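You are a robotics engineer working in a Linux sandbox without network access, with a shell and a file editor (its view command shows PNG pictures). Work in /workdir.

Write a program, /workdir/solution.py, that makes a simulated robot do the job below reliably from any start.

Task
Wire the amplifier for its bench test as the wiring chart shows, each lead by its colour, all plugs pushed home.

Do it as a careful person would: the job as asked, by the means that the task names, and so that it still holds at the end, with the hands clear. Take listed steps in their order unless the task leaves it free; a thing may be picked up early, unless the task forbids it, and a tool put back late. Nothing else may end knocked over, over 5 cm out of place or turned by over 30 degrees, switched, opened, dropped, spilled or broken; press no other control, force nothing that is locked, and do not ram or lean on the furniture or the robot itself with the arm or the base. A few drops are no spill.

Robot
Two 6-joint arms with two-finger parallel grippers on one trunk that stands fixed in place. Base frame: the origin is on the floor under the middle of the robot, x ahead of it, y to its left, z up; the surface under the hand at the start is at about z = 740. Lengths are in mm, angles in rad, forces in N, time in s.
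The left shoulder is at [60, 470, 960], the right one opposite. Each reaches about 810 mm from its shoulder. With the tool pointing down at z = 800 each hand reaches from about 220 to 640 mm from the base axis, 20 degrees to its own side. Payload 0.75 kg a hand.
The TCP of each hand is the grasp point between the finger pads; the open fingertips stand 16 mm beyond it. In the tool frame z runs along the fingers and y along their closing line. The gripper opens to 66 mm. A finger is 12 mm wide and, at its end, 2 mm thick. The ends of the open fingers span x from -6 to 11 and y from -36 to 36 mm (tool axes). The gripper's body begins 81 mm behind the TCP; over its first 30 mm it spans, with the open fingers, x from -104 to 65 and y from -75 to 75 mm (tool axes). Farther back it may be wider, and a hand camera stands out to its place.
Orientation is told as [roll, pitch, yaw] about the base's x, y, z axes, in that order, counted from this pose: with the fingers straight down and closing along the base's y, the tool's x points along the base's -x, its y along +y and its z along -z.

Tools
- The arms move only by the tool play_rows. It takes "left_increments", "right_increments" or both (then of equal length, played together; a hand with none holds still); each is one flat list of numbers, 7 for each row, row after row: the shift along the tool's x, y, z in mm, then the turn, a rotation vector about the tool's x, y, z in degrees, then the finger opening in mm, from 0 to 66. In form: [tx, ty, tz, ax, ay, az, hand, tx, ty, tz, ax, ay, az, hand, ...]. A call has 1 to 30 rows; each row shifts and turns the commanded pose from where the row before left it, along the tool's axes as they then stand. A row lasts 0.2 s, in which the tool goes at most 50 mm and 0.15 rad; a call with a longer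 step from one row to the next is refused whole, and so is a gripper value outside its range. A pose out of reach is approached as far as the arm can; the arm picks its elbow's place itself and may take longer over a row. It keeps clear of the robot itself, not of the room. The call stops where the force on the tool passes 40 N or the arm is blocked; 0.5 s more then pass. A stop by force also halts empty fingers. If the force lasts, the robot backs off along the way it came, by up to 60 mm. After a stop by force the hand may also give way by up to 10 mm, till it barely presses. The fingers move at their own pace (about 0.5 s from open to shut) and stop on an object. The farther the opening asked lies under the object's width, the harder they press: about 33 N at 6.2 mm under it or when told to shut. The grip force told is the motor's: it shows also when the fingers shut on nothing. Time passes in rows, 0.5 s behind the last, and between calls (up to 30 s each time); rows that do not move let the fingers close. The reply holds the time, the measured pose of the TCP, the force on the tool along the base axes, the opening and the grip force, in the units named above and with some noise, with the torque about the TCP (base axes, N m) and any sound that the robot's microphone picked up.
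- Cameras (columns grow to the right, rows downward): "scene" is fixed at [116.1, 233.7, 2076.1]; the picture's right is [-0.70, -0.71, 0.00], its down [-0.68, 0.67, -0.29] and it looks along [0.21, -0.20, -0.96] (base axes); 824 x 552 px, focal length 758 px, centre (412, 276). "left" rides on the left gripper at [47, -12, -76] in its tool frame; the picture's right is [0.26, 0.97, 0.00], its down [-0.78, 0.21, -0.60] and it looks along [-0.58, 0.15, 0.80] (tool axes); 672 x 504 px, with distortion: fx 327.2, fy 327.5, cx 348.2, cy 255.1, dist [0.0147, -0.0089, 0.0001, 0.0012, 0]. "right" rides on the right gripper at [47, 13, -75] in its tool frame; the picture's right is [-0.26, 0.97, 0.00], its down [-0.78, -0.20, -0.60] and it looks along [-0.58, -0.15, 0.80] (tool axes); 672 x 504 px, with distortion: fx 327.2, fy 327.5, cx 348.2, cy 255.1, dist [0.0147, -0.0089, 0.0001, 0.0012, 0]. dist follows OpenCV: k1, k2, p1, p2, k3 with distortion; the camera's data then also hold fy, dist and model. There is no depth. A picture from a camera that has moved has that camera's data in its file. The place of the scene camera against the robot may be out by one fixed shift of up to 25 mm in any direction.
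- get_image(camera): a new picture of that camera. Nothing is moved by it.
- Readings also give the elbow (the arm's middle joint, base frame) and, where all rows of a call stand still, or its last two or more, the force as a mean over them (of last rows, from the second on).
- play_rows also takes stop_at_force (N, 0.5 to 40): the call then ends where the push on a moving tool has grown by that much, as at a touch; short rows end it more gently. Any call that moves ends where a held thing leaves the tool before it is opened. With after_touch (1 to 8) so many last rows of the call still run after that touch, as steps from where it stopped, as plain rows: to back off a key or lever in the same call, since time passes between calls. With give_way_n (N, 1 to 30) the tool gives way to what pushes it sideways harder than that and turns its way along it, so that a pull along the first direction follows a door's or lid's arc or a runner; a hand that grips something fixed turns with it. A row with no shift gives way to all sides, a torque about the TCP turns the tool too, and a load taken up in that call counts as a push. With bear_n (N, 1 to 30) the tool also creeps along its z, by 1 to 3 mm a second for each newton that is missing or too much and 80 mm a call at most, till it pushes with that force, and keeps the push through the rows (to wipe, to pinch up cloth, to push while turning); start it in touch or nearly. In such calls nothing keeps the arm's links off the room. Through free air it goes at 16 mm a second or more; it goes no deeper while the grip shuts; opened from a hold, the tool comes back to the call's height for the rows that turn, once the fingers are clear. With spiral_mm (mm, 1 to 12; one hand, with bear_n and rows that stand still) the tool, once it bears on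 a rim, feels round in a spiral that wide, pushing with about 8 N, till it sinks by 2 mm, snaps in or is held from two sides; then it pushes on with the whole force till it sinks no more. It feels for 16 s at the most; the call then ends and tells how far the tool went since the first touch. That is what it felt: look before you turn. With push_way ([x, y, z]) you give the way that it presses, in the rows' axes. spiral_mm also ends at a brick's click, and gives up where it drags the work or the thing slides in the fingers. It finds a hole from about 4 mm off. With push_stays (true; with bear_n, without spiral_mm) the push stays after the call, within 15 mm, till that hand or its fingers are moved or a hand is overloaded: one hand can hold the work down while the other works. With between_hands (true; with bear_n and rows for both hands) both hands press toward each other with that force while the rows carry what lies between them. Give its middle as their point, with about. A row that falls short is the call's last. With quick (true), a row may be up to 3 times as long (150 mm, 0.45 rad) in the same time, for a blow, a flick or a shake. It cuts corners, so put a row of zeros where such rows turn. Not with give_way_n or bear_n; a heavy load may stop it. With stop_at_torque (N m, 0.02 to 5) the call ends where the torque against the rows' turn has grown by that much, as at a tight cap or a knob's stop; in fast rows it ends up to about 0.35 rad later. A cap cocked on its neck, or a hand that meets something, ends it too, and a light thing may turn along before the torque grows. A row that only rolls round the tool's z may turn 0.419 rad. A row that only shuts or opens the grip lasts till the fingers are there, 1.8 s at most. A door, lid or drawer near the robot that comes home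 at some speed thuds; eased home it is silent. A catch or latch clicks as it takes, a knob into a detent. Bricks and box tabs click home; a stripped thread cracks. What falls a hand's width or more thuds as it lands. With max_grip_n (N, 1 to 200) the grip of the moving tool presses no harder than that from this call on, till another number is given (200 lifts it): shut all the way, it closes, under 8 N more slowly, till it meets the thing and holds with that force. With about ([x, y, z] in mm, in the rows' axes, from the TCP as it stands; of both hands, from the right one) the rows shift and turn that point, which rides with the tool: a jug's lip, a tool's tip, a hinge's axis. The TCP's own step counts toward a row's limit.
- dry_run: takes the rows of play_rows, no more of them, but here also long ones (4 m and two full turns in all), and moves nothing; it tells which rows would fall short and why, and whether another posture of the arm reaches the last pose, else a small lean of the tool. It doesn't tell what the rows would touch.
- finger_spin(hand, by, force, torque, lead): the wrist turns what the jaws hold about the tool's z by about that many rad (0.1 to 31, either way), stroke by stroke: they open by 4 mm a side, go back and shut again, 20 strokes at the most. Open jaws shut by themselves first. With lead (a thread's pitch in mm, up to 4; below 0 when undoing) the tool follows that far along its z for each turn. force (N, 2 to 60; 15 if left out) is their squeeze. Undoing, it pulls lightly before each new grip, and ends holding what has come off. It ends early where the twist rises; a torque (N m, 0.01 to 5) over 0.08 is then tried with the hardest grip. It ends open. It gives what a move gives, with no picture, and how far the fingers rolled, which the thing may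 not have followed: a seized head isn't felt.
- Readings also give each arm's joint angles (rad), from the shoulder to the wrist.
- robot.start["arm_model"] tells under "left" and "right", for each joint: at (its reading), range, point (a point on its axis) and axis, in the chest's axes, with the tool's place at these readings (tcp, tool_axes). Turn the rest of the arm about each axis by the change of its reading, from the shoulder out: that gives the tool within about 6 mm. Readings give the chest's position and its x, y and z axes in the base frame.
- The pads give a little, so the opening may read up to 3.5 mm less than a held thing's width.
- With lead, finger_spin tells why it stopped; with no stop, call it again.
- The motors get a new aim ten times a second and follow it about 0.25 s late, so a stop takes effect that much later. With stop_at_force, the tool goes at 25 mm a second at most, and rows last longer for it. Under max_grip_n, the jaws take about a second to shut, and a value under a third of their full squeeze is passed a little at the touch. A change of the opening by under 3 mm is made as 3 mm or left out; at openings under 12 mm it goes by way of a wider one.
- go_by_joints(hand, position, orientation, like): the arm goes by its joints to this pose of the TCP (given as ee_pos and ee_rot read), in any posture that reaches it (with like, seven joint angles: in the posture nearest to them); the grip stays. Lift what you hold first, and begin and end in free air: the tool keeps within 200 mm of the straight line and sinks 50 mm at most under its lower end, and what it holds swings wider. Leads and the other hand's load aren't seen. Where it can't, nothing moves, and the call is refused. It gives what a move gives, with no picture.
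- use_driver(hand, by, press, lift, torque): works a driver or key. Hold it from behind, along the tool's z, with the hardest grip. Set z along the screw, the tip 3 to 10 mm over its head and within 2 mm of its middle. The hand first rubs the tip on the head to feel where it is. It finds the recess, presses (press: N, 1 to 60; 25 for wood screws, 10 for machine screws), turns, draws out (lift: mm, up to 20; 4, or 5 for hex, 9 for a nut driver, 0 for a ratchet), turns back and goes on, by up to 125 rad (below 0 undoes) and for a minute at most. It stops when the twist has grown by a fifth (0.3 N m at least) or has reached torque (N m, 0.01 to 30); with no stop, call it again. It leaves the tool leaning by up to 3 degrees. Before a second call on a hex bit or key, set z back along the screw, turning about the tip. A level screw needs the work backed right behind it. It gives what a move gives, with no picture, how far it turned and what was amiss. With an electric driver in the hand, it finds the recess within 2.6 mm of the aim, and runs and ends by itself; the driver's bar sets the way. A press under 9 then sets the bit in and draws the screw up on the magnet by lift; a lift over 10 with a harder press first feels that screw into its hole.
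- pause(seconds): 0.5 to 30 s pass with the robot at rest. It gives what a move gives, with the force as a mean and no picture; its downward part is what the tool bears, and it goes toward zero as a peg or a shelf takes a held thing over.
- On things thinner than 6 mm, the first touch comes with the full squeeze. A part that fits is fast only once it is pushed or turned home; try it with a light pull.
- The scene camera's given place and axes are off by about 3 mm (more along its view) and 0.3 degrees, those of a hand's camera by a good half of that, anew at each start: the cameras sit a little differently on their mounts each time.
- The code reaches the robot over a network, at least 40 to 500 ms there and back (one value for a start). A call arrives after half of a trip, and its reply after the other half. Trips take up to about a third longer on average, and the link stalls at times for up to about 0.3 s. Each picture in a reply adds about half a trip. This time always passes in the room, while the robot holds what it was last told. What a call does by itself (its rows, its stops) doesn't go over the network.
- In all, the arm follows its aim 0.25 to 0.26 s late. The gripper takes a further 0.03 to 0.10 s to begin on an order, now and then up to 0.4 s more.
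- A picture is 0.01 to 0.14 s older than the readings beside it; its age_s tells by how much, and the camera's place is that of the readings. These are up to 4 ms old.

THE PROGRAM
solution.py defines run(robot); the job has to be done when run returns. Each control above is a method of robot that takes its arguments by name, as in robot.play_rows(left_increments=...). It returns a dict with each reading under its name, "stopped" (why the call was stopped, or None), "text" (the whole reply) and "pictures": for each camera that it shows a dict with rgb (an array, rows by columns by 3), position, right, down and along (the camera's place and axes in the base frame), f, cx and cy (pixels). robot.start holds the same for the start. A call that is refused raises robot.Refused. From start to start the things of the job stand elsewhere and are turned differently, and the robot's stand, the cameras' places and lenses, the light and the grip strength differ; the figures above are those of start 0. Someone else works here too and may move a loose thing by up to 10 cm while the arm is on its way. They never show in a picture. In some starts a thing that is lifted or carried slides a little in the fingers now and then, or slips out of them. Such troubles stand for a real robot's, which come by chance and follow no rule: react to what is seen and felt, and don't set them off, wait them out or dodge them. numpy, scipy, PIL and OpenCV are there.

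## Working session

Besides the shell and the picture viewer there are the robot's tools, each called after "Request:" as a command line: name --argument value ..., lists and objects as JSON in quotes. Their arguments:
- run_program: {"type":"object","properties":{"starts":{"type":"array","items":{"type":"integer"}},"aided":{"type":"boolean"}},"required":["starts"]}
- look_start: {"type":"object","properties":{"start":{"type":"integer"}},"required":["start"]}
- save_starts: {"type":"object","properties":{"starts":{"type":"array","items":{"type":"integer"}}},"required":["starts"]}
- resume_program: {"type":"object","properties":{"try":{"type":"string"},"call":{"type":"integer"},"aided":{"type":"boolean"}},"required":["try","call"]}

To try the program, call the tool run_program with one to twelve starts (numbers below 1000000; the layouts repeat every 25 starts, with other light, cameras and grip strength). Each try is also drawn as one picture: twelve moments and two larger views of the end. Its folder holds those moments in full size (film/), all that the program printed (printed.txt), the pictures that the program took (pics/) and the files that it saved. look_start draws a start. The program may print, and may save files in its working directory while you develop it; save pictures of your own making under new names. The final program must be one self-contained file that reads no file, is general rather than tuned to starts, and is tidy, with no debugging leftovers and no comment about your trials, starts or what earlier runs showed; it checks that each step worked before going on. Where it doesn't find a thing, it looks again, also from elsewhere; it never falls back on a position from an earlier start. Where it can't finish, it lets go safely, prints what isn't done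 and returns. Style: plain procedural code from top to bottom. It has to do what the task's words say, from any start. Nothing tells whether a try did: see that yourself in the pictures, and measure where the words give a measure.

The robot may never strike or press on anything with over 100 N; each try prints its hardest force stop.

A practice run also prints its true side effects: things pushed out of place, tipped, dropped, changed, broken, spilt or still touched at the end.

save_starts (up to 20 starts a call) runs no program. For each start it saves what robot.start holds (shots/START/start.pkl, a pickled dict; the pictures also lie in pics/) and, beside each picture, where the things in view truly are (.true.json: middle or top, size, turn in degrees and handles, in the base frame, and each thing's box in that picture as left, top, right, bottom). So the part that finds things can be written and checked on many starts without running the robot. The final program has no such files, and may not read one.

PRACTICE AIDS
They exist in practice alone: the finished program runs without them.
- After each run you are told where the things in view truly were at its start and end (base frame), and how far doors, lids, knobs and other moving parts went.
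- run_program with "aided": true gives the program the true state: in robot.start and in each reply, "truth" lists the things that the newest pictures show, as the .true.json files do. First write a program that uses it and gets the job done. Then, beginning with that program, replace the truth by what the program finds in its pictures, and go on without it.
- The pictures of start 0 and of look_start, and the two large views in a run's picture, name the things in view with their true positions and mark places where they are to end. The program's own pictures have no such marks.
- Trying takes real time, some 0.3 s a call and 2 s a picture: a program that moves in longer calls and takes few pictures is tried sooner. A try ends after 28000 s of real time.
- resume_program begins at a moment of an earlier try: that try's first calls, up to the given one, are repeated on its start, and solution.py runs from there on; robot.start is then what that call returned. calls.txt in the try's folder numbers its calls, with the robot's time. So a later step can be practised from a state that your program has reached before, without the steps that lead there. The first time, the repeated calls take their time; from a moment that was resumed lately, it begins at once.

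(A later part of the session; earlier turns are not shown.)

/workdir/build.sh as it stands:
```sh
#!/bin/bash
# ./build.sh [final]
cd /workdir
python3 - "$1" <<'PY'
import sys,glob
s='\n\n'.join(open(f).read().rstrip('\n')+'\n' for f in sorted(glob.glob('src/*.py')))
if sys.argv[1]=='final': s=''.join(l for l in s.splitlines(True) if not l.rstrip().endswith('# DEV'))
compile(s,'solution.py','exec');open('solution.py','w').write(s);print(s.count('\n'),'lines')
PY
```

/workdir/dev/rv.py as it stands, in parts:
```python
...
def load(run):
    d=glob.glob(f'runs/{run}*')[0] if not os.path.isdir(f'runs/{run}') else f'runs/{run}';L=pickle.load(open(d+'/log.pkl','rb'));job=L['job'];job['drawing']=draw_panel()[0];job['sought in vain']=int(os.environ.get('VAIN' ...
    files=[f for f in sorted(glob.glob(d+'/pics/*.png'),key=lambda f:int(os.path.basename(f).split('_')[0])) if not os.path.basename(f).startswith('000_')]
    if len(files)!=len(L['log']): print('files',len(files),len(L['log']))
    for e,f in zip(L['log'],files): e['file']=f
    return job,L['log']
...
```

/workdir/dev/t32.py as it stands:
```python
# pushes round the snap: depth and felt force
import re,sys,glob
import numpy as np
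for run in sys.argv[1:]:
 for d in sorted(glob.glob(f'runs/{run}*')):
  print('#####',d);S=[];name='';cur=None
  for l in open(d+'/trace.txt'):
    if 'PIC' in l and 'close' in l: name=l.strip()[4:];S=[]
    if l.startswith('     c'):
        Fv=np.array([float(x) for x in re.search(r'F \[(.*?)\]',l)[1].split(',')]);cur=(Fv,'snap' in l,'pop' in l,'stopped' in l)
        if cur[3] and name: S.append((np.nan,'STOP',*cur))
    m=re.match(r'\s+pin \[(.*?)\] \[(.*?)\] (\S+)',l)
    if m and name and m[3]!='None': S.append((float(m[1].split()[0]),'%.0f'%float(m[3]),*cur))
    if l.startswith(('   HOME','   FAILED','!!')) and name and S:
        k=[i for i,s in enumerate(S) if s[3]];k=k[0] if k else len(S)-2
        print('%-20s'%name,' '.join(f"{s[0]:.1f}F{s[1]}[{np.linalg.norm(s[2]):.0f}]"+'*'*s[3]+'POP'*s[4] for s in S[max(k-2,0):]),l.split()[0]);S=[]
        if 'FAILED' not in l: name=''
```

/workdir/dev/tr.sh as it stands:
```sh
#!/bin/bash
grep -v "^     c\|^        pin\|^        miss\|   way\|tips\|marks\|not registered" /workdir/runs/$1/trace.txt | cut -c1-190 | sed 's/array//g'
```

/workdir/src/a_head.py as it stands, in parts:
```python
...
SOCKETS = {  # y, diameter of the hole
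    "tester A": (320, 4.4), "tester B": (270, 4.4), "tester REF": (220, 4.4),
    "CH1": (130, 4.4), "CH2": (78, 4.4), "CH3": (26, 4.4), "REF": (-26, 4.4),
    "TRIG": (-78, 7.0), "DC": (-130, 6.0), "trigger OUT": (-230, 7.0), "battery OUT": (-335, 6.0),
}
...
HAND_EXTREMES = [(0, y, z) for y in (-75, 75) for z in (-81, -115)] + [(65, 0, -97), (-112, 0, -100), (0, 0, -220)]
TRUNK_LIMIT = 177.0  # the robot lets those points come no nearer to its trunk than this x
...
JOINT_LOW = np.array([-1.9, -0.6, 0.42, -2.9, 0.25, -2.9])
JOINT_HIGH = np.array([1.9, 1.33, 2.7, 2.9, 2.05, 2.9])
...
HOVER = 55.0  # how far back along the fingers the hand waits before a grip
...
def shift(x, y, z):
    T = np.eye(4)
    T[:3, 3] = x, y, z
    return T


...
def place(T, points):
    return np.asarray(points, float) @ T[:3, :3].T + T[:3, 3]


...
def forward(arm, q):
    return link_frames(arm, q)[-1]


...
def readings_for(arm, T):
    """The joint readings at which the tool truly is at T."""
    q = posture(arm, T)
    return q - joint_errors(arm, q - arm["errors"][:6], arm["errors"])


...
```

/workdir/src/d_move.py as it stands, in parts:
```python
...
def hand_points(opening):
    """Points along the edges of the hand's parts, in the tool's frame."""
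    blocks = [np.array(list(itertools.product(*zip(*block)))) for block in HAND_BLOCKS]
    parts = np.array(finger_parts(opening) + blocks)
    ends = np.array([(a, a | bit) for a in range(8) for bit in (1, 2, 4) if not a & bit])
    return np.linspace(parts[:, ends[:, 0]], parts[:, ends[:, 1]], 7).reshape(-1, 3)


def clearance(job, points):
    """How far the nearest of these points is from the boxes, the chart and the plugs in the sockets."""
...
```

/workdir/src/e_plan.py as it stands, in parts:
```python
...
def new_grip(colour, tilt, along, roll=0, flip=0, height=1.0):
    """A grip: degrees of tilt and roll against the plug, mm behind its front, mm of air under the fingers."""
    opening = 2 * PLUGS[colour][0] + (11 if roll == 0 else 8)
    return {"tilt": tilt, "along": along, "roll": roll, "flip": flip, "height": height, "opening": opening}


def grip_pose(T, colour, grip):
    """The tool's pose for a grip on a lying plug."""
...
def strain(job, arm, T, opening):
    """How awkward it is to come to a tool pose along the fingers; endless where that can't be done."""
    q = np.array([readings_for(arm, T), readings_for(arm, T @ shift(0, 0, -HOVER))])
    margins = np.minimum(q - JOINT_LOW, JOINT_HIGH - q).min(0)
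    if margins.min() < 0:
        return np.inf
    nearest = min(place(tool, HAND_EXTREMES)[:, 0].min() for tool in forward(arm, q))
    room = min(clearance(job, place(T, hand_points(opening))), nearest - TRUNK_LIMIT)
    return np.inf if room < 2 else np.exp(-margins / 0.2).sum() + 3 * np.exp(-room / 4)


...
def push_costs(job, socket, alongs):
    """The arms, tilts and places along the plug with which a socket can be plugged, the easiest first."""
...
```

View /workdir/v/a.png

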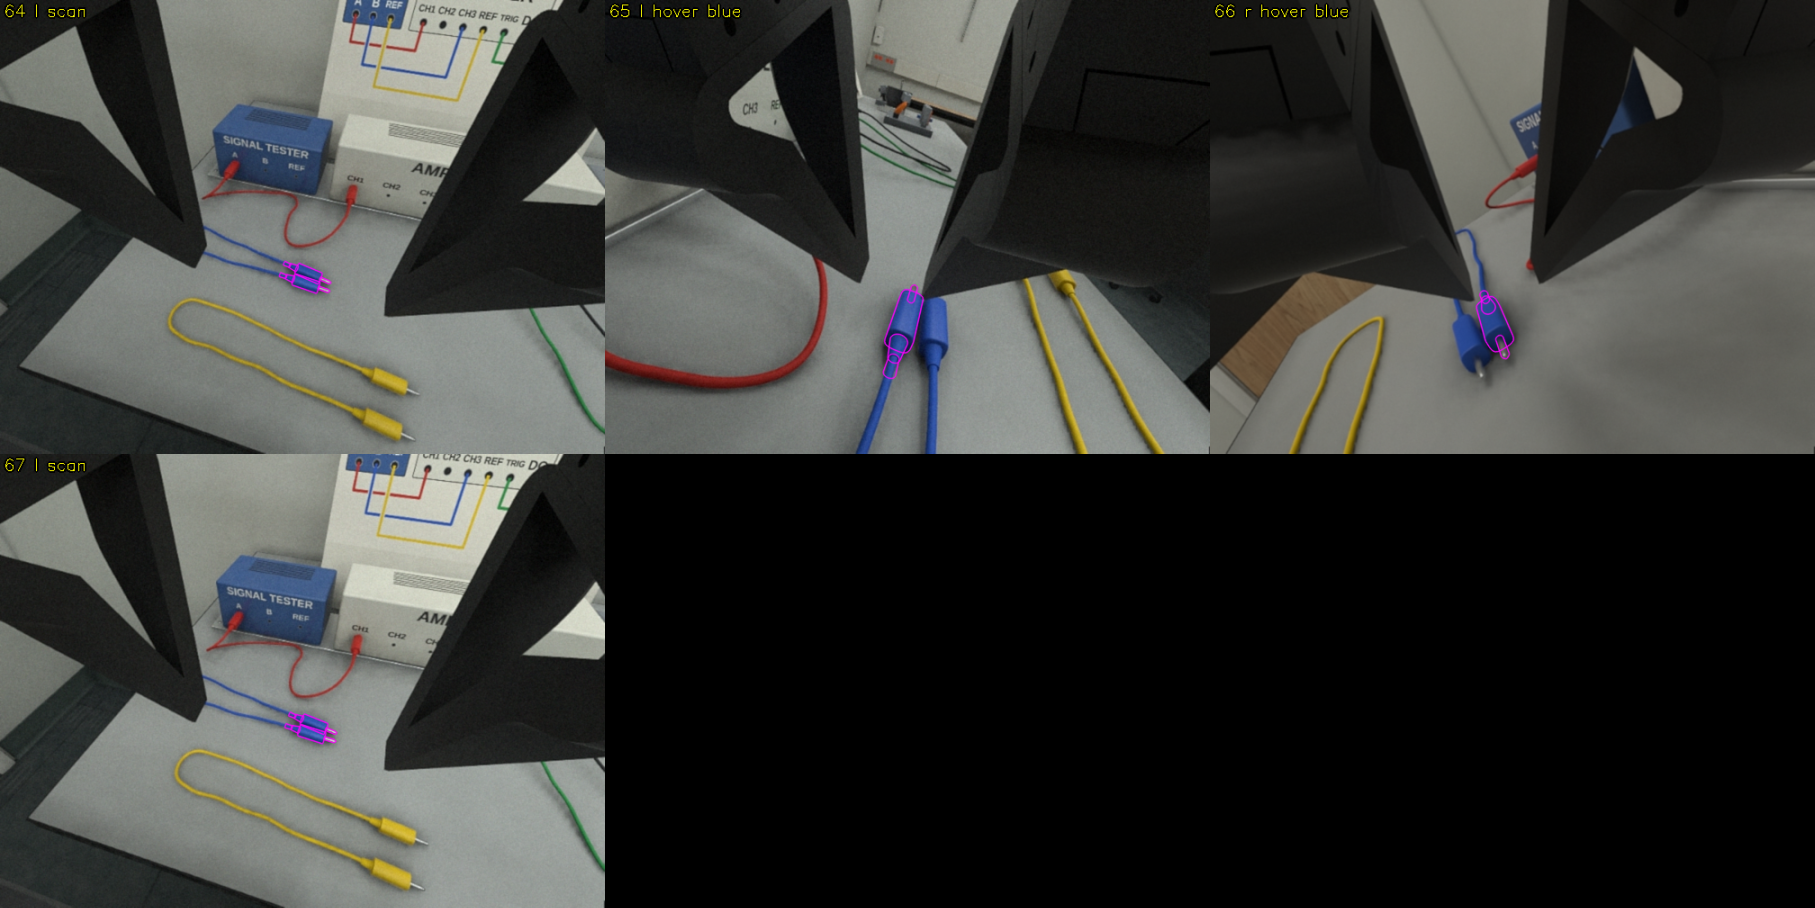

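```bash
cd /workdir && python3 - <<'PY'
p='src/e_plan.py';s=open(p).read()
old=s[s.index('    q = np.array([readings_for(arm, T), readings_for'):s.index('    return np.inf if room < 2')]
new='''    q = np.array([readings_for(arm, T), readings_for(arm, T @ shift(0, 0, -HOVER))])
    margins = np.minimum(q - JOINT_LOW, JOINT_HIGH - q).min(0)
    if margins.min() < 0:
        return np.inf
    nearest = min(place(tool, HAND_EXTREMES)[:, 0].min() for tool in forward(arm, q))
    swept = np.vstack(hand_points(opening) - np.linspace([[0, 0, 0]], [[0, 0, HOVER]], 3))
    room = min(clearance(job, place(T, swept)), nearest - TRUNK_LIMIT)
'''
s=s.replace(old,new);open(p,'w').write(s)
PY
./build.sh && cat > dev/t34.py <<'PY'
exec(open('dev/rv.py').read().split("if __name__")[0])
job,G=load('020_start40');arm=job['arms']['left'];e=G[65];job['rig']=e['rig'];job['plugged']=e['plugged'];arm['errors']=e['errors']
T=G[66]['fit'][1];g=new_grip('blue',40,16,-32)
t=time.time()
for _ in range(100): s=strain(job,arm,grip_pose(T,'blue',g),g['opening'])
print(s,(time.time()-t)*10,'ms',strain(job,arm,grip_pose(T,'blue',new_grip('blue',20,16)),23))
print(np.vstack(hand_points(20) - np.linspace([[0, 0, 0]], [[0, 0, HOVER]], 3)).shape, hand_points(20).shape)
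job['plugged']=set()
for s in SOCKETS: print(s,[(round(c,2),a['side'],t,al) for c,a,t,al in push_costs(job,s,(16,))[:3]])
PY
python3 dev/t34.py
```

```text
1635 lines
inf 2.478799819946289 ms 0.2935342147168323
(3024, 3) (1008, 3)
tester A [(np.float64(0.47), 'left', 20, 16), (np.float64(0.51), 'left', 25, 16), (np.float64(0.58), 'left', 30, 16)]
tester B [(np.float64(0.53), 'left', 20, 16), (np.float64(0.53), 'left', 25, 16), (np.float64(0.62), 'left', 30, 16)]
tester REF [(np.float64(0.65), 'left', 20, 16), (np.float64(0.65), 'left', 25, 16), (np.float64(0.68), 'left', 30, 16)]
CH1 [(np.float64(1.12), 'left', 25, 16), (np.float64(1.18), 'left', 30, 16), (np.float64(1.21), 'left', 35, 16)]Traceback (most recent call last):
  File "/workdir/dev/t34.py", line 9, in <module>
    for s in SOCKETS: print(s,[(round(c,2),a['side'],t,al) for c,a,t,al in push_costs(job,s,(16,))[:3]])
                                                                           ~~~~~~~~~~^^^^^^^^^^^^^
  File "<string>", line 1052, in push_costs
KeyError: 'CH2'
```

Request:
run_program --starts '[50,51,52,53,54,55,58,59,60,61,62,63]'

```text
start 50: the program ran to its end; ended at 644 s after 496 calls; force stops 0; side effects: none; picture: runs/024_start50/film.png
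truly, at the start (base frame, mm): red lead middle [524.0, 131.0, 744.0]; red plug middle [504.0, -6.0, 746.0], turned 135.0 degrees; red plug middle [473.0, 16.0, 746.0], turned 134.0 degrees; blue lead middle [435.0, 74.0, 743.0]; blue plug middle [399.0, -59.0, 746.0], turned 147.0 degrees; blue plug middle [364.0, -45.0, 746.0], turned -13.0 degrees; yellow lead middle [278.0, 161.0, 743.0]; yellow plug middle [308.0, 26.0, 746.0], turned 15.0 degrees; yellow plug middle [271.0, 23.0, 746.0], turned 15.0 degrees; green lead middle [479.0, -352.0, 743.0]; green plug middle [525.0, -213.0, 747.0], turned -4.0 degrees; green plug middle [488.0, -206.0, 747.0], turned 163.0 degrees; black lead middle [313.0, -322.0, 743.0]; black plug middle [388.0, -208.0, 746.0], turned -15.0 degrees; black plug middle [353.0, -192.0, 746.0], turned 144.0 degrees
truly, at the end (base frame, mm): red lead middle [497.0, 203.0, 755.0]; red plug middle [541.0, 70.0, 778.0], turned 89.0 degrees; red plug middle [541.0, 260.0, 778.0], turned -92.0 degrees; blue lead middle [496.0, 126.0, 755.0]; blue plug middle [541.0, -34.0, 778.0], turned 89.0 degrees; blue plug middle [541.0, 210.0, 778.0], turned -94.0 degrees; yellow lead middle [421.0, 38.0, 757.0]; yellow plug middle [541.0, 160.0, 778.0], turned 166.0 degrees; yellow plug middle [541.0, -86.0, 778.0], turned -93.0 degrees; green lead middle [411.0, -225.0, 757.0]; green plug middle [549.0, -290.0, 778.0], turned -90.0 degrees; green plug middle [549.0, -138.0, 778.0], turned 87.0 degrees; black lead middle [430.0, -294.0, 757.0]; black plug middle [539.0, -190.0, 777.0], turned -55.0 degrees; black plug middle [539.0, -395.0, 778.0], turned -2.0 degrees; finger link middle [368.0, -635.0, 778.0], turned 90.0 degrees
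All ten plugs are home.

start 51: the program ran to its end; ended at 803 s after 544 calls; force stops 0; side effects: none; picture: runs/024_start51/film.png
truly, at the start (base frame, mm): red lead middle [481.0, 22.0, 743.0]; red plug middle [519.0, -109.0, 746.0], turned -8.0 degrees; red plug middle [483.0, -97.0, 746.0], turned 153.0 degrees; blue lead middle [447.0, 133.0, 743.0]; blue plug middle [465.0, -4.0, 746.0], turned 82.0 degrees; blue plug middle [427.0, -4.0, 746.0], turned 9.0 degrees; yellow lead middle [253.0, 71.0, 742.0]; yellow plug middle [333.0, -42.0, 746.0], turned -161.0 degrees; yellow plug middle [299.0, -60.0, 746.0], turned -161.0 degrees; green lead middle [482.0, -362.0, 743.0]; green plug middle [494.0, -216.0, 747.0], turned 9.0 degrees; green plug middle [456.0, -218.0, 747.0], turned 177.0 degrees; black lead middle [281.0, -332.0, 743.0]; black plug middle [342.0, -210.0, 746.0], turned -9.0 degrees; black plug middle [306.0, -198.0, 746.0], turned 151.0 degrees; wiring chart middle [760.0, -175.0, 891.0], turned -87.0 degrees
truly, at the end (base frame, mm): red lead middle [498.0, 152.0, 755.0]; red plug middle [541.0, 21.0, 778.0], turned 88.0 degrees; red plug middle [541.0, 210.0, 778.0], turned -93.0 degrees; blue lead middle [439.0, 38.0, 759.0]; blue plug middle [541.0, -84.0, 778.0], turned -96.0 degrees; blue plug middle [541.0, 160.0, 778.0], turned 96.0 degrees; yellow lead middle [421.0, -12.0, 758.0]; yellow plug middle [541.0, 110.0, 778.0], turned 90.0 degrees; yellow plug middle [541.0, -136.0, 777.0], turned -129.0 degrees; green lead middle [421.0, -266.0, 756.0]; green plug middle [549.0, -188.0, 778.0], turned -34.0 degrees; green plug middle [549.0, -340.0, 778.0], turned -89.0 degrees; black lead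 middle [415.0, -344.0, 757.0]; black plug middle [539.0, -445.0, 778.0], turned 66.0 degrees; black plug middle [539.0, -240.0, 777.0], turned -81.0 degrees; finger link middle [369.0, -685.0, 778.0], turned 90.0 degrees
All ten plugs are home.

start 52: the program ran to its end; ended at 633 s after 489 calls; force stops 0; side effects: none; picture: runs/024_start52/film.png
truly, at the start (base frame, mm): red lead middle [463.0, 174.0, 743.0]; red plug middle [477.0, 37.0, 746.0], turned 8.0 degrees; red plug middle [439.0, 38.0, 746.0], turned 169.0 degrees; blue lead middle [410.0, 75.0, 743.0]; blue plug middle [408.0, -65.0, 746.0], turned 152.0 degrees; blue plug middle [372.0, -52.0, 746.0], turned -10.0 degrees; yellow lead middle [322.0, 63.0, 743.0]; yellow plug middle [304.0, -74.0, 746.0], turned -5.0 degrees; yellow plug middle [268.0, -64.0, 746.0], turned -5.0 degrees; green lead middle [456.0, -299.0, 743.0]; green plug middle [432.0, -153.0, 747.0], turned 30.0 degrees; green plug middle [397.0, -168.0, 747.0], turned -163.0 degrees; black lead middle [297.0, -282.0, 743.0]; black plug middle [292.0, -146.0, 746.0], turned 20.0 degrees; black plug middle [255.0, -152.0, 746.0], turned 180.0 degrees
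truly, at the end (base frame, mm): red lead middle [384.0, 169.0, 760.0]; red plug middle [491.0, 260.0, 778.0], turned 89.0 degrees; red plug middle [491.0, 70.0, 778.0], turned -85.0 degrees; blue lead middle [399.0, 93.0, 762.0]; blue plug middle [491.0, -34.0, 778.0], turned 89.0 degrees; blue plug middle [491.0, 210.0, 778.0], turned -90.0 degrees; yellow lead middle [396.0, 39.0, 763.0]; yellow plug middle [491.0, -86.0, 778.0], turned -89.0 degrees; yellow plug middle [491.0, 160.0, 778.0], turned -94.0 degrees; green lead middle [372.0, -219.0, 756.0]; green plug middle [499.0, -138.0, 778.0], turned -96.0 degrees; green plug middle [499.0, -290.0, 778.0], turned -45.0 degrees; black lead middle [366.0, -294.0, 758.0]; black plug middle [488.0, -395.0, 778.0], turned -92.0 degrees; black plug middle [489.0, -190.0, 778.0], turned -90.0 degrees; finger link middle [318.0, -635.0, 778.0], turned 90.0 degrees
the black plug can't be reached
All ten plugs are home.

start 53: the program ran to its end; ended at 720 s after 541 calls; force stops 1, the hardest at 40 N; side effects: none; picture: runs/024_start53/film.png
truly, at the start (base frame, mm): red lead middle [449.0, 199.0, 743.0]; red plug middle [527.0, 85.0, 746.0], turned 37.0 degrees; red plug middle [493.0, 68.0, 746.0], turned -163.0 degrees; blue lead middle [368.0, 58.0, 743.0]; blue plug middle [468.0, -37.0, 746.0], turned 45.0 degrees; blue plug middle [438.0, -61.0, 746.0], turned 45.0 degrees; yellow lead middle [310.0, 139.0, 744.0]; yellow plug middle [306.0, 1.0, 746.0], turned 170.0 degrees; yellow plug middle [272.0, 7.0, 746.0], turned 129.0 degrees; green lead middle [504.0, -310.0, 743.0]; green plug middle [491.0, -165.0, 747.0], turned 19.0 degrees; green plug middle [454.0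, -173.0, 747.0], turned -174.0 degrees; black lead middle [312.0, -290.0, 743.0]; black plug middle [346.0, -158.0, 746.0], turned 3.0 degrees; black plug middle [308.0, -154.0, 746.0], turned 163.0 degrees
truly, at the end (base frame, mm): red lead middle [431.0, 167.0, 757.0]; red plug middle [541.0, 70.0, 778.0], turned 89.0 degrees; red plug middle [541.0, 260.0, 778.0], turned -92.0 degrees; blue lead middle [421.0, 88.0, 757.0]; blue plug middle [541.0, 210.0, 778.0], turned -92.0 degrees; blue plug middle [541.0, -34.0, 778.0], turned -90.0 degrees; yellow lead middle [421.0, 37.0, 759.0]; yellow plug middle [541.0, 160.0, 778.0], turned 99.0 degrees; yellow plug middle [541.0, -87.0, 778.0], turned -88.0 degrees; green lead middle [421.0, -217.0, 755.0]; green plug middle [549.0, -138.0, 778.0], turned 5.0 degrees; green plug middle [549.0, -290.0, 778.0], turned -90.0 degrees; black lead middle [415.0, -294.0, 756.0]; black plug middle [538.0, -395.0, 777.0], turned -84.0 degrees; black plug middle [539.0, -190.0, 777.0], turned -45.0 degrees; finger link middle [368.0, -635.0, 778.0], turned 90.0 degrees
the fingers didn't close on the red plug alone
stopped in row 2 (right hand): the force on the tool passed its limit at 40 N (the readings are from after the stop); the commanded pose is now the measured one
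All ten plugs are home.

start 54: the program ran to its end; ended at 846 s after 495 calls; force stops 0; side effects: none; picture: runs/024_start54/film.png
truly, at the start (base frame, mm): red lead middle [514.0, -1.0, 743.0]; red plug middle [519.0, -140.0, 746.0], turned -4.0 degrees; red plug middle [482.0, -131.0, 746.0], turned 157.0 degrees; blue lead middle [412.0, 75.0, 744.0]; blue plug middle [414.0, -65.0, 746.0], turned 166.0 degrees; blue plug middle [377.0, -58.0, 746.0], turned 165.0 degrees; yellow lead middle [371.0, 144.0, 743.0]; yellow plug middle [324.0, 19.0, 746.0], turned 143.0 degrees; yellow plug middle [289.0, 27.0, 746.0], turned 0.0 degrees; green lead middle [515.0, -416.0, 743.0]; green plug middle [500.0, -269.0, 747.0], turned 27.0 degrees; green plug middle [465.0, -283.0, 747.0], turned -166.0 degrees; black lead middle [300.0, -442.0, 743.0]; black plug middle [367.0, -324.0, 746.0], turned -12.0 degrees; black plug middle [332.0, -310.0, 746.0], turned 148.0 degrees
truly, at the end (base frame, mm): red lead middle [504.0, 120.0, 753.0]; red plug middle [541.0, 20.0, 778.0], turned 89.0 degrees; red plug middle [541.0, 210.0, 778.0], turned -91.0 degrees; blue lead middle [455.0, 31.0, 756.0]; blue plug middle [541.0, -84.0, 778.0], turned -94.0 degrees; blue plug middle [541.0, 160.0, 778.0], turned 104.0 degrees; yellow lead middle [463.0, -19.0, 761.0]; yellow plug middle [541.0, -136.0, 778.0], turned 146.0 degrees; yellow plug middle [541.0, 110.0, 778.0], turned -155.0 degrees; green lead middle [411.0, -256.0, 756.0]; green plug middle [549.0, -340.0, 778.0], turned -90.0 degrees; green plug middle [549.0, -188.0, 778.0], turned -68.0 degrees; black lead middle [415.0, -344.0, 757.0]; black plug middle [538.0, -445.0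, 777.0], turned -76.0 degrees; black plug middle [539.0, -240.0, 778.0], turned -85.0 degrees; finger link middle [368.0, -685.0, 778.0], turned 90.0 degrees
All ten plugs are home.

start 55: the program ran to its end; ended at 874 s after 566 calls; force stops 2, the hardest at 40 N; side effects: none; picture: runs/024_start55/film.png
truly, at the start (base frame, mm): red lead middle [492.0, 173.0, 743.0]; red plug middle [517.0, 38.0, 746.0], turned 12.0 degrees; red plug middle [479.0, 36.0, 746.0], turned 11.0 degrees; blue lead middle [475.0, 82.0, 743.0]; blue plug middle [517.0, -49.0, 746.0], turned 180.0 degrees; blue plug middle [479.0, -56.0, 746.0], turned 19.0 degrees; yellow lead middle [366.0, 183.0, 743.0]; yellow plug middle [321.0, 53.0, 746.0], turned -17.0 degrees; yellow plug middle [287.0, 70.0, 746.0], turned -17.0 degrees; green lead middle [525.0, -328.0, 743.0]; green plug middle [505.0, -181.0, 747.0], turned 37.0 degrees; green plug middle [473.0, -201.0, 747.0], turned -155.0 degrees; black lead middle [395.0, -440.0, 743.0]; black plug middle [406.0, -305.0, 746.0], turned 13.0 degrees; black plug middle [368.0, -307.0, 746.0], turned 173.0 degrees
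truly, at the end (base frame, mm): red lead middle [453.0, 127.0, 761.0]; red plug middle [541.0, 210.0, 778.0], turned 86.0 degrees; red plug middle [541.0, 20.0, 778.0], turned 90.0 degrees; blue lead middle [451.0, 39.0, 762.0]; blue plug middle [540.0, -84.0, 778.0], turned -91.0 degrees; blue plug middle [541.0, 159.0, 778.0], turned 98.0 degrees; yellow lead middle [435.0, -7.0, 764.0]; yellow plug middle [541.0, -136.0, 778.0], turned -89.0 degrees; yellow plug middle [541.0, 110.0, 778.0], turned 93.0 degrees; green lead middle [422.0, -272.0, 755.0]; green plug middle [549.0, -188.0, 778.0], turned 95.0 degrees; green plug middle [549.0, -340.0, 778.0], turned -90.0 degrees; black lead middle [415.0, -346.0, 756.0]; black plug middle [538.0, -445.0, 778.0], turned -87.0 degrees; black plug middle [538.0, -241.0, 778.0], turned -81.0 degrees; finger link middle [368.0, -685.0, 778.0], turned 90.0 degrees
stopped in row 12 (left hand): the force on the tool passed its limit at 40 N (the readings are from after the stop); the commanded pose is now the measured one
the red plug isn't where it was
stopped in row 2 (left hand): the force on the tool passed its limit at 40 N (the readings are from after the stop); the commanded pose is now the measured one
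All ten plugs are home.

start 58: the program ran to its end; ended at 710 s after 543 calls; force stops 0; side effects: none; picture: runs/024_start58/film.png
truly, at the start (base frame, mm): red lead middle [519.0, 102.0, 743.0]; red plug middle [546.0, -33.0, 746.0], turned 13.0 degrees; red plug middle [508.0, -35.0, 746.0], turned 174.0 degrees; blue lead middle [360.0, -30.0, 743.0]; blue plug middle [432.0, -148.0, 746.0], turned -166.0 degrees; blue plug middle [397.0, -164.0, 746.0], turned 33.0 degrees; yellow lead middle [296.0, 134.0, 743.0]; yellow plug middle [298.0, -5.0, 746.0], turned 3.0 degrees; yellow plug middle [261.0, 0.0, 746.0], turned 3.0 degrees; green lead middle [476.0, -390.0, 743.0]; green plug middle [527.0, -253.0, 747.0], turned -6.0 degrees; green plug middle [490.0, -245.0, 747.0], turned 161.0 degrees; black lead middle [301.0, -287.0, 743.0]; black plug middle [317.0, -152.0, 746.0], turned 11.0 degrees; black plug middle [279.0, -153.0, 746.0], turned 171.0 degrees
truly, at the end (base frame, mm): red lead middle [491.0, 166.0, 756.0]; red plug middle [541.0, 20.0, 778.0], turned 88.0 degrees; red plug middle [541.0, 210.0, 778.0], turned -92.0 degrees; blue lead middle [478.0, 72.0, 760.0]; blue plug middle [541.0, -85.0, 778.0], turned -88.0 degrees; blue plug middle [541.0, 160.0, 778.0], turned 125.0 degrees; yellow lead middle [421.0, -12.0, 758.0]; yellow plug middle [541.0, 110.0, 778.0], turned 90.0 degrees; yellow plug middle [541.0, -136.0, 778.0], turned -172.0 degrees; green lead middle [420.0, -267.0, 755.0]; green plug middle [548.0, -188.0, 778.0], turned -15.0 degrees; green plug middle [549.0, -340.0, 778.0], turned -89.0 degrees; black lead middle [415.0, -345.0, 756.0]; black plug middle [538.0, -445.0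, 777.0], turned -84.0 degrees; black plug middle [538.0, -240.0, 777.0], turned -76.0 degrees; finger link middle [368.0, -685.0, 778.0], turned 90.0 degrees
stopped in row 3 (left hand): the held thing left the tool; the commanded pose is now the measured one
All ten plugs are home.

start 59: the program ran to its end; ended at 754 s after 538 calls; force stops 1, the hardest at 40 N; side effects: none; picture: runs/024_start59/film.png
truly, at the start (base frame, mm): red lead middle [437.0, 119.0, 743.0]; red plug middle [427.0, -19.0, 746.0], turned -2.0 degrees; red plug middle [389.0, -11.0, 746.0], turned 158.0 degrees; blue lead middle [332.0, 87.0, 743.0]; blue plug middle [345.0, -50.0, 746.0], turned 168.0 degrees; blue plug middle [307.0, -49.0, 746.0], turned 7.0 degrees; yellow lead middle [282.0, 197.0, 743.0]; yellow plug middle [268.0, 59.0, 746.0], turned -4.0 degrees; yellow plug middle [231.0, 68.0, 746.0], turned -4.0 degrees; green lead middle [352.0, -289.0, 743.0]; green plug middle [406.0, -153.0, 747.0], turned -8.0 degrees; green plug middle [369.0, -144.0, 747.0], turned 160.0 degrees; black lead middle [251.0, -387.0, 743.0]; black plug middle [346.0, -289.0, 746.0], turned -26.0 degrees; black plug middle [316.0, -267.0, 746.0], turned 134.0 degrees; wiring chart middle [694.0, -44.0, 891.0], turned -89.0 degrees
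truly, at the end (base frame, mm): red lead middle [448.0, 199.0, 755.0]; red plug middle [491.0, 70.0, 778.0], turned 88.0 degrees; red plug middle [491.0, 260.0, 778.0], turned -91.0 degrees; blue lead middle [394.0, 90.0, 757.0]; blue plug middle [491.0, -33.0, 778.0], turned 89.0 degrees; blue plug middle [491.0, 210.0, 778.0], turned -91.0 degrees; yellow lead middle [372.0, 37.0, 757.0]; yellow plug middle [491.0, 160.0, 778.0], turned -153.0 degrees; yellow plug middle [491.0, -86.0, 778.0], turned 98.0 degrees; green lead middle [376.0, -260.0, 755.0]; green plug middle [499.0, -290.0, 778.0], turned -89.0 degrees; green plug middle [499.0, -138.0, 778.0], turned 79.0 degrees; black lead middle [381.0, -297.0, 763.0]; black plug middle [489.0, -190.0, 778.0], turned -90.0 degrees; black plug middle [488.0, -395.0, 779.0], turned -94.0 degrees; finger link middle [319.0, -635.0, 778.0], turned 90.0 degrees
stopped in row 2 (left hand): the force on the tool passed its limit at 40 N (the readings are from after the stop); the commanded pose is now the measured one
All ten plugs are home.

start 60: the program ran to its end; ended at 813 s after 493 calls; force stops 0; side effects: none; picture: runs/024_start60/film.png
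truly, at the start (base frame, mm): red lead middle [534.0, 159.0, 743.0]; red plug middle [534.0, 18.0, 746.0], turned 140.0 degrees; red plug middle [503.0, 39.0, 746.0], turned 137.0 degrees; blue lead middle [377.0, 191.0, 743.0]; blue plug middle [417.0, 58.0, 746.0], turned 179.0 degrees; blue plug middle [379.0, 52.0, 746.0], turned 18.0 degrees; yellow lead middle [311.0, 47.0, 743.0]; yellow plug middle [368.0, -79.0, 746.0], turned 26.0 degrees; yellow plug middle [332.0, -89.0, 746.0], turned 26.0 degrees; green lead middle [510.0, -301.0, 743.0]; green plug middle [520.0, -156.0, 747.0], turned 10.0 degrees; green plug middle [482.0, -158.0, 747.0], turned 177.0 degrees; black lead middle [423.0, -351.0, 743.0]; black plug middle [371.0, -225.0, 746.0], turned 40.0 degrees; black plug middle [339.0, -244.0, 746.0], turned -160.0 degrees
truly, at the end (base frame, mm): red lead middle [434.0, 114.0, 758.0]; red plug middle [541.0, 20.0, 778.0], turned 90.0 degrees; red plug middle [541.0, 210.0, 778.0], turned -123.0 degrees; blue lead middle [422.0, 37.0, 756.0]; blue plug middle [541.0, 160.0, 778.0], turned -173.0 degrees; blue plug middle [541.0, -84.0, 778.0], turned -90.0 degrees; yellow lead middle [438.0, -12.0, 762.0]; yellow plug middle [541.0, -136.0, 778.0], turned 143.0 degrees; yellow plug middle [541.0, 110.0, 778.0], turned 89.0 degrees; green lead middle [495.0, -318.0, 755.0]; green plug middle [549.0, -188.0, 778.0], turned 76.0 degrees; green plug middle [549.0, -340.0, 778.0], turned -90.0 degrees; black lead middle [416.0, -349.0, 755.0]; black plug middle [539.0, -445.0, 778.0], turned -88.0 degrees; black plug middle [539.0, -240.0, 778.0], turned -80.0 degrees; finger link middle [368.0, -685.0, 778.0], turned 90.0 degrees
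All ten plugs are home.

start 61: the program ran to its end; ended at 719 s after 474 calls; force stops 0; side effects: none; picture: runs/024_start61/film.png
truly, at the start (base frame, mm): red lead middle [517.0, 189.0, 743.0]; red plug middle [526.0, 52.0, 746.0], turned 6.0 degrees; red plug middle [488.0, 55.0, 746.0], turned 166.0 degrees; blue lead middle [412.0, 107.0, 743.0]; blue plug middle [429.0, -30.0, 746.0], turned 169.0 degrees; blue plug middle [391.0, -29.0, 746.0], turned 8.0 degrees; yellow lead middle [280.0, 143.0, 743.0]; yellow plug middle [326.0, 13.0, 746.0], turned 21.0 degrees; yellow plug middle [289.0, 6.0, 746.0], turned 21.0 degrees; green lead middle [506.0, -326.0, 743.0]; green plug middle [462.0, -185.0, 747.0], turned 41.0 degrees; green plug middle [430.0, -206.0, 747.0], turned -153.0 degrees; black lead middle [397.0, -241.0, 743.0]; black plug middle [438.0, -109.0, 746.0], turned 15.0 degrees; black plug middle [401.0, -113.0, 746.0], turned 177.0 degrees
truly, at the end (base frame, mm): red lead middle [427.0, 114.0, 757.0]; red plug middle [541.0, 20.0, 778.0], turned 90.0 degrees; red plug middle [541.0, 210.0, 778.0], turned 93.0 degrees; blue lead middle [439.0, 37.0, 759.0]; blue plug middle [541.0, -84.0, 778.0], turned -91.0 degrees; blue plug middle [541.0, 160.0, 778.0], turned -98.0 degrees; yellow lead middle [421.0, -12.0, 758.0]; yellow plug middle [541.0, 110.0, 778.0], turned 93.0 degrees; yellow plug middle [541.0, -136.0, 778.0], turned 108.0 degrees; green lead middle [430.0, -274.0, 755.0]; green plug middle [549.0, -188.0, 778.0], turned 90.0 degrees; green plug middle [549.0, -340.0, 778.0], turned -89.0 degrees; black lead middle [434.0, -339.0, 753.0]; black plug middle [539.0, -240.0, 777.0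], turned -80.0 degrees; black plug middle [539.0, -445.0, 778.0], turned -90.0 degrees; finger link middle [368.0, -685.0, 778.0], turned 90.0 degrees
All ten plugs are home.

start 62: the program ran to its end; ended at 803 s after 579 calls; force stops 0; side effects: none; picture: runs/024_start62/film.png
truly, at the start (base frame, mm): red lead middle [523.0, 129.0, 743.0]; red plug middle [511.0, -11.0, 746.0], turned -15.0 degrees; red plug middle [477.0, 5.0, 746.0], turned 145.0 degrees; blue lead middle [452.0, -1.0, 743.0]; blue plug middle [421.0, -137.0, 746.0], turned 134.0 degrees; blue plug middle [391.0, -114.0, 746.0], turned -28.0 degrees; yellow lead middle [290.0, 75.0, 743.0]; yellow plug middle [331.0, -57.0, 746.0], turned 20.0 degrees; yellow plug middle [294.0, -63.0, 746.0], turned 20.0 degrees; green lead middle [529.0, -310.0, 743.0]; green plug middle [531.0, -162.0, 747.0], turned 23.0 degrees; green plug middle [495.0, -173.0, 747.0], turned -170.0 degrees; black lead middle [382.0, -365.0, 743.0]; black plug middle [409.0, -232.0, 746.0], turned 7.0 degrees; black plug middle [371.0, -230.0, 746.0], turned 166.0 degrees; fingertip middle [444.0, -685.0, 774.0], turned 90.0 degrees
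truly, at the end (base frame, mm): red lead middle [461.0, 154.0, 769.0]; red plug middle [541.0, 210.0, 778.0], turned -119.0 degrees; red plug middle [541.0, 20.0, 778.0], turned 89.0 degrees; blue lead middle [522.0, 37.0, 755.0]; blue plug middle [541.0, -84.0, 778.0], turned -94.0 degrees; blue plug middle [541.0, 160.0, 778.0], turned 80.0 degrees; yellow lead middle [439.0, -12.0, 759.0]; yellow plug middle [541.0, -136.0, 777.0], turned -98.0 degrees; yellow plug middle [541.0, 110.0, 778.0], turned 90.0 degrees; green lead middle [434.0, -280.0, 756.0]; green plug middle [549.0, -188.0, 778.0], turned -105.0 degrees; green plug middle [549.0, -340.0, 778.0], turned -90.0 degrees; black lead middle [429.0, -342.0, 755.0]; black plug middle [538.0, -240.0, 777.0], turned -72.0 degrees; black plug middle [539.0, -445.0, 778.0], turned -89.0 degrees; finger link middle [368.0, -685.0, 778.0], turned 90.0 degrees
the fingers didn't close on the red plug alone
All ten plugs are home.

start 63: the program ran to its end; ended at 710 s after 493 calls; force stops 0; side effects: none; picture: runs/024_start63/film.png
truly, at the start (base frame, mm): red lead middle [482.0, 172.0, 743.0]; red plug middle [482.0, 34.0, 746.0], turned 2.0 degrees; red plug middle [444.0, 39.0, 746.0], turned 162.0 degrees; blue lead middle [342.0, 184.0, 743.0]; blue plug middle [400.0, 58.0, 746.0], turned -173.0 degrees; blue plug middle [364.0, 47.0, 746.0], turned 26.0 degrees; yellow lead middle [256.0, 44.0, 742.0]; yellow plug middle [350.0, -56.0, 746.0], turned -153.0 degrees; yellow plug middle [319.0, -78.0, 746.0], turned -153.0 degrees; green lead middle [520.0, -286.0, 744.0]; green plug middle [508.0, -140.0, 747.0], turned 32.0 degrees; green plug middle [474.0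, -156.0, 747.0], turned -161.0 degrees; black lead middle [408.0, -291.0, 743.0]; black plug middle [390.0, -156.0, 746.0], turned 25.0 degrees; black plug middle [354.0, -166.0, 746.0], turned -175.0 degrees
truly, at the end (base frame, mm): red lead middle [439.0, 124.0, 758.0]; red plug middle [541.0, 20.0, 778.0], turned 89.0 degrees; red plug middle [541.0, 210.0, 778.0], turned 102.0 degrees; blue lead middle [421.0, 37.0, 757.0]; blue plug middle [541.0, 160.0, 778.0], turned 102.0 degrees; blue plug middle [541.0, -84.0, 778.0], turned -89.0 degrees; yellow lead middle [421.0, -13.0, 759.0]; yellow plug middle [541.0, 110.0, 778.0], turned 89.0 degrees; yellow plug middle [541.0, -137.0, 778.0], turned -89.0 degrees; green lead middle [460.0, -314.0, 757.0]; green plug middle [549.0, -188.0, 778.0], turned 98.0 degrees; green plug middle [549.0, -340.0, 778.0], turned -89.0 degrees; black lead middle [434.0, -347.0, 768.0]; black plug middle [539.0, -445.0, 778.0], turned -89.0 degrees; black plug middle [539.0, -240.0, 778.0], turned 90.0 degrees; finger link middle [368.0, -685.0, 778.0], turned 90.0 degrees
All ten plugs are home.
```

```bash
cd /workdir && cp -r src bak/src024 && for s in 52 53 55 58 59 62; do echo "######## $s"; dev/tr.sh 024_start$s | grep -B7 -A4 '!!' | cut -c1-175; done; grep -c "== wedge" runs/024*/trace.txt
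```

```text
######## 52
   held [-0.1 -0.1 -0.  -0.  -0.   0. ] agree 0.65 first 0.65
   socket 0.8721675 [0.  0.3 0. ]
   HOME battery OUT
   PIC 62 scan
   found black [([174.8,   7.7, 746.5,  91.2])]
== direct black DC inf False
== relay inf False
!! setback the black plug can't be reached
   PIC 63 scan
   found black [([ 259.1, -155.6,  746. ,   90.1]), ([ 174.1, -149.7,  748.5,   86.9]), ([ 174.4, -121.1,  749.2,   91.8])]
== direct black DC 1.42 ('right', {'tilt': 20, 'along': 16, 'roll': 10, 'flip': 0, 'height': 1.0, 'opening': 20.54}, 'crowd 0.00')
   PIC 64 hover black
######## 53
   hover [ 0.3  0.4 -0.6 -1.2 -1.2  0. ]
   crowding 2.16 more -1.06
   off [-1.4  0.  -0.4]
   PIC 25 near red
   near [-0.4 -0.3  0.5 -0.5 -0.1 -0. ] agree 1.00 [522.3  88.1 747.3] [-0.4  0.1]
   off [-0.  -1.3 -0.7]
   off [-0.7 -0.8 -2.3]
!! setback the fingers didn't close on the red plug alone
   PIC 26 scan
   found red [([513.3, 123.8, 745.8, -66.4])]
== direct red CH1 2.30 ('left', {'tilt': 20, 'along': 20, 'roll': 10, 'flip': 0, 'height': 1.0, 'opening': 20.7}, 'crowd 0.00')
   PIC 27 hover red
--
   off [-0.7 -0.5  1.5]
   PIC 39 held CH3
   held [ 0.2 -0.  -0.5  0.  -0.3 -0.4] agree 0.93 first 0.93
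   roll 10.0 0.9498493001748256
   PIC 40 close CH3
   held [-0.   0.   0.   0.  -0.  -0.2] agree 0.96 first 0.96
   socket 0.42621776 [ 0.  -2.2 -1.2]
!! setback stopped in row 2 (right hand): the force on the tool passed its limit at 40 N (the readings are from after the stop); the commanded pose is now the measured one
   off [ 1.5 -0.3 -0. ]
   PIC 41 inspect CH3
   in socket CH3 [-0.  0.  0.] agree 0.00
   PIC 42 inspect CH3
######## 55
   PIC 50 near red
   near [-0.3 -0.2  0.1 -0.1  0.5 -0. ] agree 0.92 [458.1  21.5 748.5] [-1.8  1.2]
   off [ 0.1 -0.4 -0. ]
   crossed
   PIC 51 held tester A
   held [ 1.4 -0.1 -0.1 -4.4 -1.4 -0.7] agree 0.47 first 0.47
   roll 0.0 0.31344778690442987
!! setback stopped in row 12 (left hand): the force on the tool passed its limit at 40 N (the readings are from after the stop); the commanded pose is now the measured one
   off [-0.1  0.3  0.4]
   PIC 52 scan
   found red [([522.6,  36.9, 746.1, -76.3]), ([445.3,  33.3, 745.4, -65.6])]
== direct red tester A 2.87 ('left', {'tilt': 15, 'along': 20, 'roll': 10, 'flip': 0, 'height': 1.0, 'opening': 20.7}, 'crowd 0.00')
--
== direct red CH1 2.22 ('left', {'tilt': 25, 'along': 20, 'roll': -10, 'flip': 0, 'height': 1.0, 'opening': 20.7}, 'crowd 0.02')
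   PIC 58 hover red
   hover [-0.5 -1.2  1.2 -7.1 -0.1 -0.8]
   crowding 4.26 more 4.23
== direct red CH1 5.59 ('left', {'tilt': 20, 'along': 24, 'roll': 0, 'flip': 0, 'height': 1.0, 'opening': 23.7}, 'crowd 3.44')
== relay 6.52 ('left', {'tilt': 40, 'along': 25, 'roll': 32, 'flip': 0, 'height': 1.0, 'opening': 20.7}, ([420. , -30. , 747.2, -55.6]), 'crowd 0.65')
   PIC 59 hover red
!! setback the red plug isn't where it was
   PIC 60 scan
   found red [([439.1,  46.5, 746. , -54.4])]
== direct red CH1 3.31 ('left', {'tilt': 25, 'along': 20, 'roll': -10, 'flip': 0, 'height': 1.0, 'opening': 20.7}, 'crowd 0.11')
== relay 4.78 ('left', {'tilt': 20, 'along': 25, 'roll': -12, 'flip': 0, 'height': 1.0, 'opening': 20.7}, ([390. ,   0. , 746. , -54.4]), 'crowd 0.00')
--
   off [-0.5  0.8  0.6]
   PIC 67 held CH1
   held [ 1.5  0.2  0.8 -1.9 -2.   0.1] agree 0.91 first 0.91
   roll -20.0 1.656930213979815
   PIC 68 close CH1
   held [-0.1 -0.   0.  -0.   0.  -0.2] agree 0.94 first 0.94
   socket 0.9776881 [0.  0.  0.8]
!! setback stopped in row 2 (left hand): the force on the tool passed its limit at 40 N (the readings are from after the stop); the commanded pose is now the measured one
   PIC 69 inspect CH1
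   in socket CH1 [ 0.5 -0.1 -0.5] agree 1.00
   PIC 70 scan
   found black [([ 409.4, -305.7,  746.7,   92.9]), ([ 370. , -309. ,  747. ,   84.9])]
######## 58
   crowding 0.00 more 0.00
   off [1.  0.4 0.8]
   PIC 27 near red
   near [-0.1 -0.2  0.2 -0.6 -0.1 -0.1] agree 1.00 [538.7 -29.6 745. ] [-0.   1.2]
   off [ 0.3 -0.7  0.8]
   off [ 0.6 -0.2 -0.4]
   crossed
!! setback stopped in row 3 (left hand): the held thing left the tool; the commanded pose is now the measured one
   off [-0.8  0.1 -0.7]
   PIC 28 scan
   found red [([539. , -14.9, 744.3, -78.6])]
== direct red CH1 inf False
######## 59
   off [-2.   1.3 -0.4]
   PIC 35 held CH3
   held [-0.4 -0.1  0.9  3.  -0.1 -0.1] agree 0.93 first 0.93
   roll -20.0 1.2989674361573653
   PIC 36 close CH3
   held [-0.  -0.  -0.1  0.   0.  -0.1] agree 1.00 first 1.00
   socket 0.9796885 [ 0.   0.  -0.3]
!! setback stopped in row 2 (left hand): the force on the tool passed its limit at 40 N (the readings are from after the stop); the commanded pose is now the measured one
   off [-1.  -0.6  0.2]
   PIC 37 inspect CH3
   in socket CH3 [0. 0. 0.] agree 0.00
   PIC 38 inspect CH3
######## 62
   PIC 27 hover red
   hover [-0.1 -0.1 -0.3 -0.4  0.1 -0.1]
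   crowding 4.51 more 0.48
   off [-1.   0.3  0. ]
   PIC 28 near red
   near [-0.1  0.   0.5  0.3  0.6  0.2] agree 0.99 [493.1  72.9 746.1] [-2.6  3. ]
   off [ 0.   1.5 -0.2]
!! setback the fingers didn't close on the red plug alone
   PIC 29 scan
   found red [([ 506.7,  104.5,  743.9, -105. ])]
== direct red CH1 3.44 ('left', {'tilt': 20, 'along': 16, 'roll': 10, 'flip': 0, 'height': 1.0, 'opening': 20.7}, 'crowd 0.00')
== relay 2.90 ('left', {'tilt': 10, 'along': 16, 'roll': 12, 'flip': 0, 'height': 1.0, 'opening': 20.7}, ([ 420. ,  120. ,  743.9, -105. ]), 'crowd 0.00')
runs/024_start50/trace.txt:0
runs/024_start51/trace.txt:0
runs/024_start52/trace.txt:0
runs/024_start53/trace.txt:0
runs/024_start54/trace.txt:0
runs/024_start55/trace.txt:0
runs/024_start58/trace.txt:0
runs/024_start59/trace.txt:0
runs/024_start60/trace.txt:0
runs/024_start61/trace.txt:0
runs/024_start62/trace.txt:0
runs/024_start63/trace.txt:0
```

```bash
cd /workdir && python3 dev/t32.py 024 | grep "STOP\|FAILED\|###\|POP\|!!"; python3 dev/t32.py 024 | grep -c HOME;  python3 dev/t32.py 024 | grep "battery\|DC" | cut -c1-130
```

```text
##### runs/024_start50
##### runs/024_start51
34 close CH1         12.1F24[19] 12.2F26[19] 12.1F29[27] 11.8F2[9] FAILED
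##### runs/024_start52
##### runs/024_start53
40 close CH3         8.6F16[31] 8.9F19[36] 9.6F22[29] nanFSTOP[9] !!
##### runs/024_start54
##### runs/024_start55
68 close CH1         9.3F6[28] 10.4F9[28] 14.7F12[26]* nanFSTOP[5] !!
##### runs/024_start58
##### runs/024_start59
36 close CH3         8.3F9[30] 9.0F12[29] 9.3F16[35] nanFSTOP[14] !!
##### runs/024_start60
##### runs/024_start61
##### runs/024_start62
##### runs/024_start63
119
61 close battery OUT 4.6F6[22] 6.8F9[18] 8.9F9[23]* 9.2F12[33] 9.1F2[20] HOME
66 close DC          4.6F12[26] 5.3F16[26] 9.2F19[23]* 9.3F12[28] 9.2F2[16] HOME
54 close battery OUT 6.0F12[28] 6.5F16[26] 10.5F19[15]* 11.4F12[25] 11.5F12[27] 11.5F2[20] HOME
59 close DC          4.3F9[24] 5.6F12[24] 8.1F12[20]* 9.1F12[26] 9.2F12[29] 9.2F2[9] HOME
61 close battery OUT 6.5F6[20] 6.9F9[19] 10.6F12[18]* 11.7F12[25] 11.8F12[28] 11.7F2[17] HOME
67 close DC          6.1F22[31] 7.0F24[19] 11.4F26[25]* 11.4F12[28] 11.3F2[22] HOME
70 close battery OUT 4.7F9[20] 5.7F12[27] 9.2F16[20]* 9.4F12[23] 9.4F2[14] HOME
75 close DC          4.9F9[21] 5.2F9[27] 8.0F12[21]* 9.2F12[30] 9.1F2[14] HOME
60 close battery OUT 6.2F16[27] 7.9F19[25] 11.5F19[24]* 11.6F12[29] 11.6F2[13] HOME
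65 close DC          5.6F6[23] 5.9F9[26] 9.5F12[18]* 9.9F12[33] 9.8F2[19] HOME
74 close battery OUT 4.1F6[16] 5.1F9[26] 8.7F12[19]* 8.9F12[32] 8.8F2[16] HOME
83 close DC          5.0F12[16] 5.2F12[22] 8.9F16[18]* 9.4F12[24] 9.4F2[12] HOME
66 close battery OUT 3.8F6[20] 4.9F9[19] 8.7F12[17]* 9.5F12[28] 9.6F12[31] 9.7F2[18] HOME
71 close DC          7.0F22[33] 7.7F24[13] 11.6F26[13]* 12.0F12[28] 11.7F2[13] HOME
62 close battery OUT 5.3F12[25] 7.1F16[19] 9.6F16[25]* 9.8F12[23] 9.6F2[7] HOME
70 close DC          4.9F6[19] 5.4F9[22] 9.4F12[19]* 10.0F12[30] 10.0F2[18] HOME
34 close battery OUT 5.5F6[22] 5.9F9[20] 9.5F12[20]* 10.8F12[27] 11.0F12[32] 11.0F2[13] HOME
39 close DC          5.2F9[21] 6.2F12[23] 9.6F16[22]* 10.2F12[23] 10.3F12[27] 10.1F2[14] HOME
31 close battery OUT 6.1F9[26] 8.8F12[20] 10.3F12[27]* 10.6F12[32] 10.5F2[9] HOME
36 close DC          5.1F9[27] 8.1F12[22] 9.7F12[32]* 9.7F2[16] HOME
76 close battery OUT 4.8F6[21] 5.4F9[24] 9.0F12[20]* 9.9F12[21] 10.1F12[28] 10.0F2[14] HOME
85 close DC          5.7F12[32] 7.8F16[25] 9.3F16[30]* 9.2F2[15] HOME
37 close battery OUT 5.5F6[21] 6.7F9[27] 9.9F9[19]* 10.7F12[30] 10.6F2[20] HOME
42 close DC          5.4F12[30] 5.7F16[37] 9.5F19[20]* 10.0F12[32] 9.9F2[11] HOME
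```

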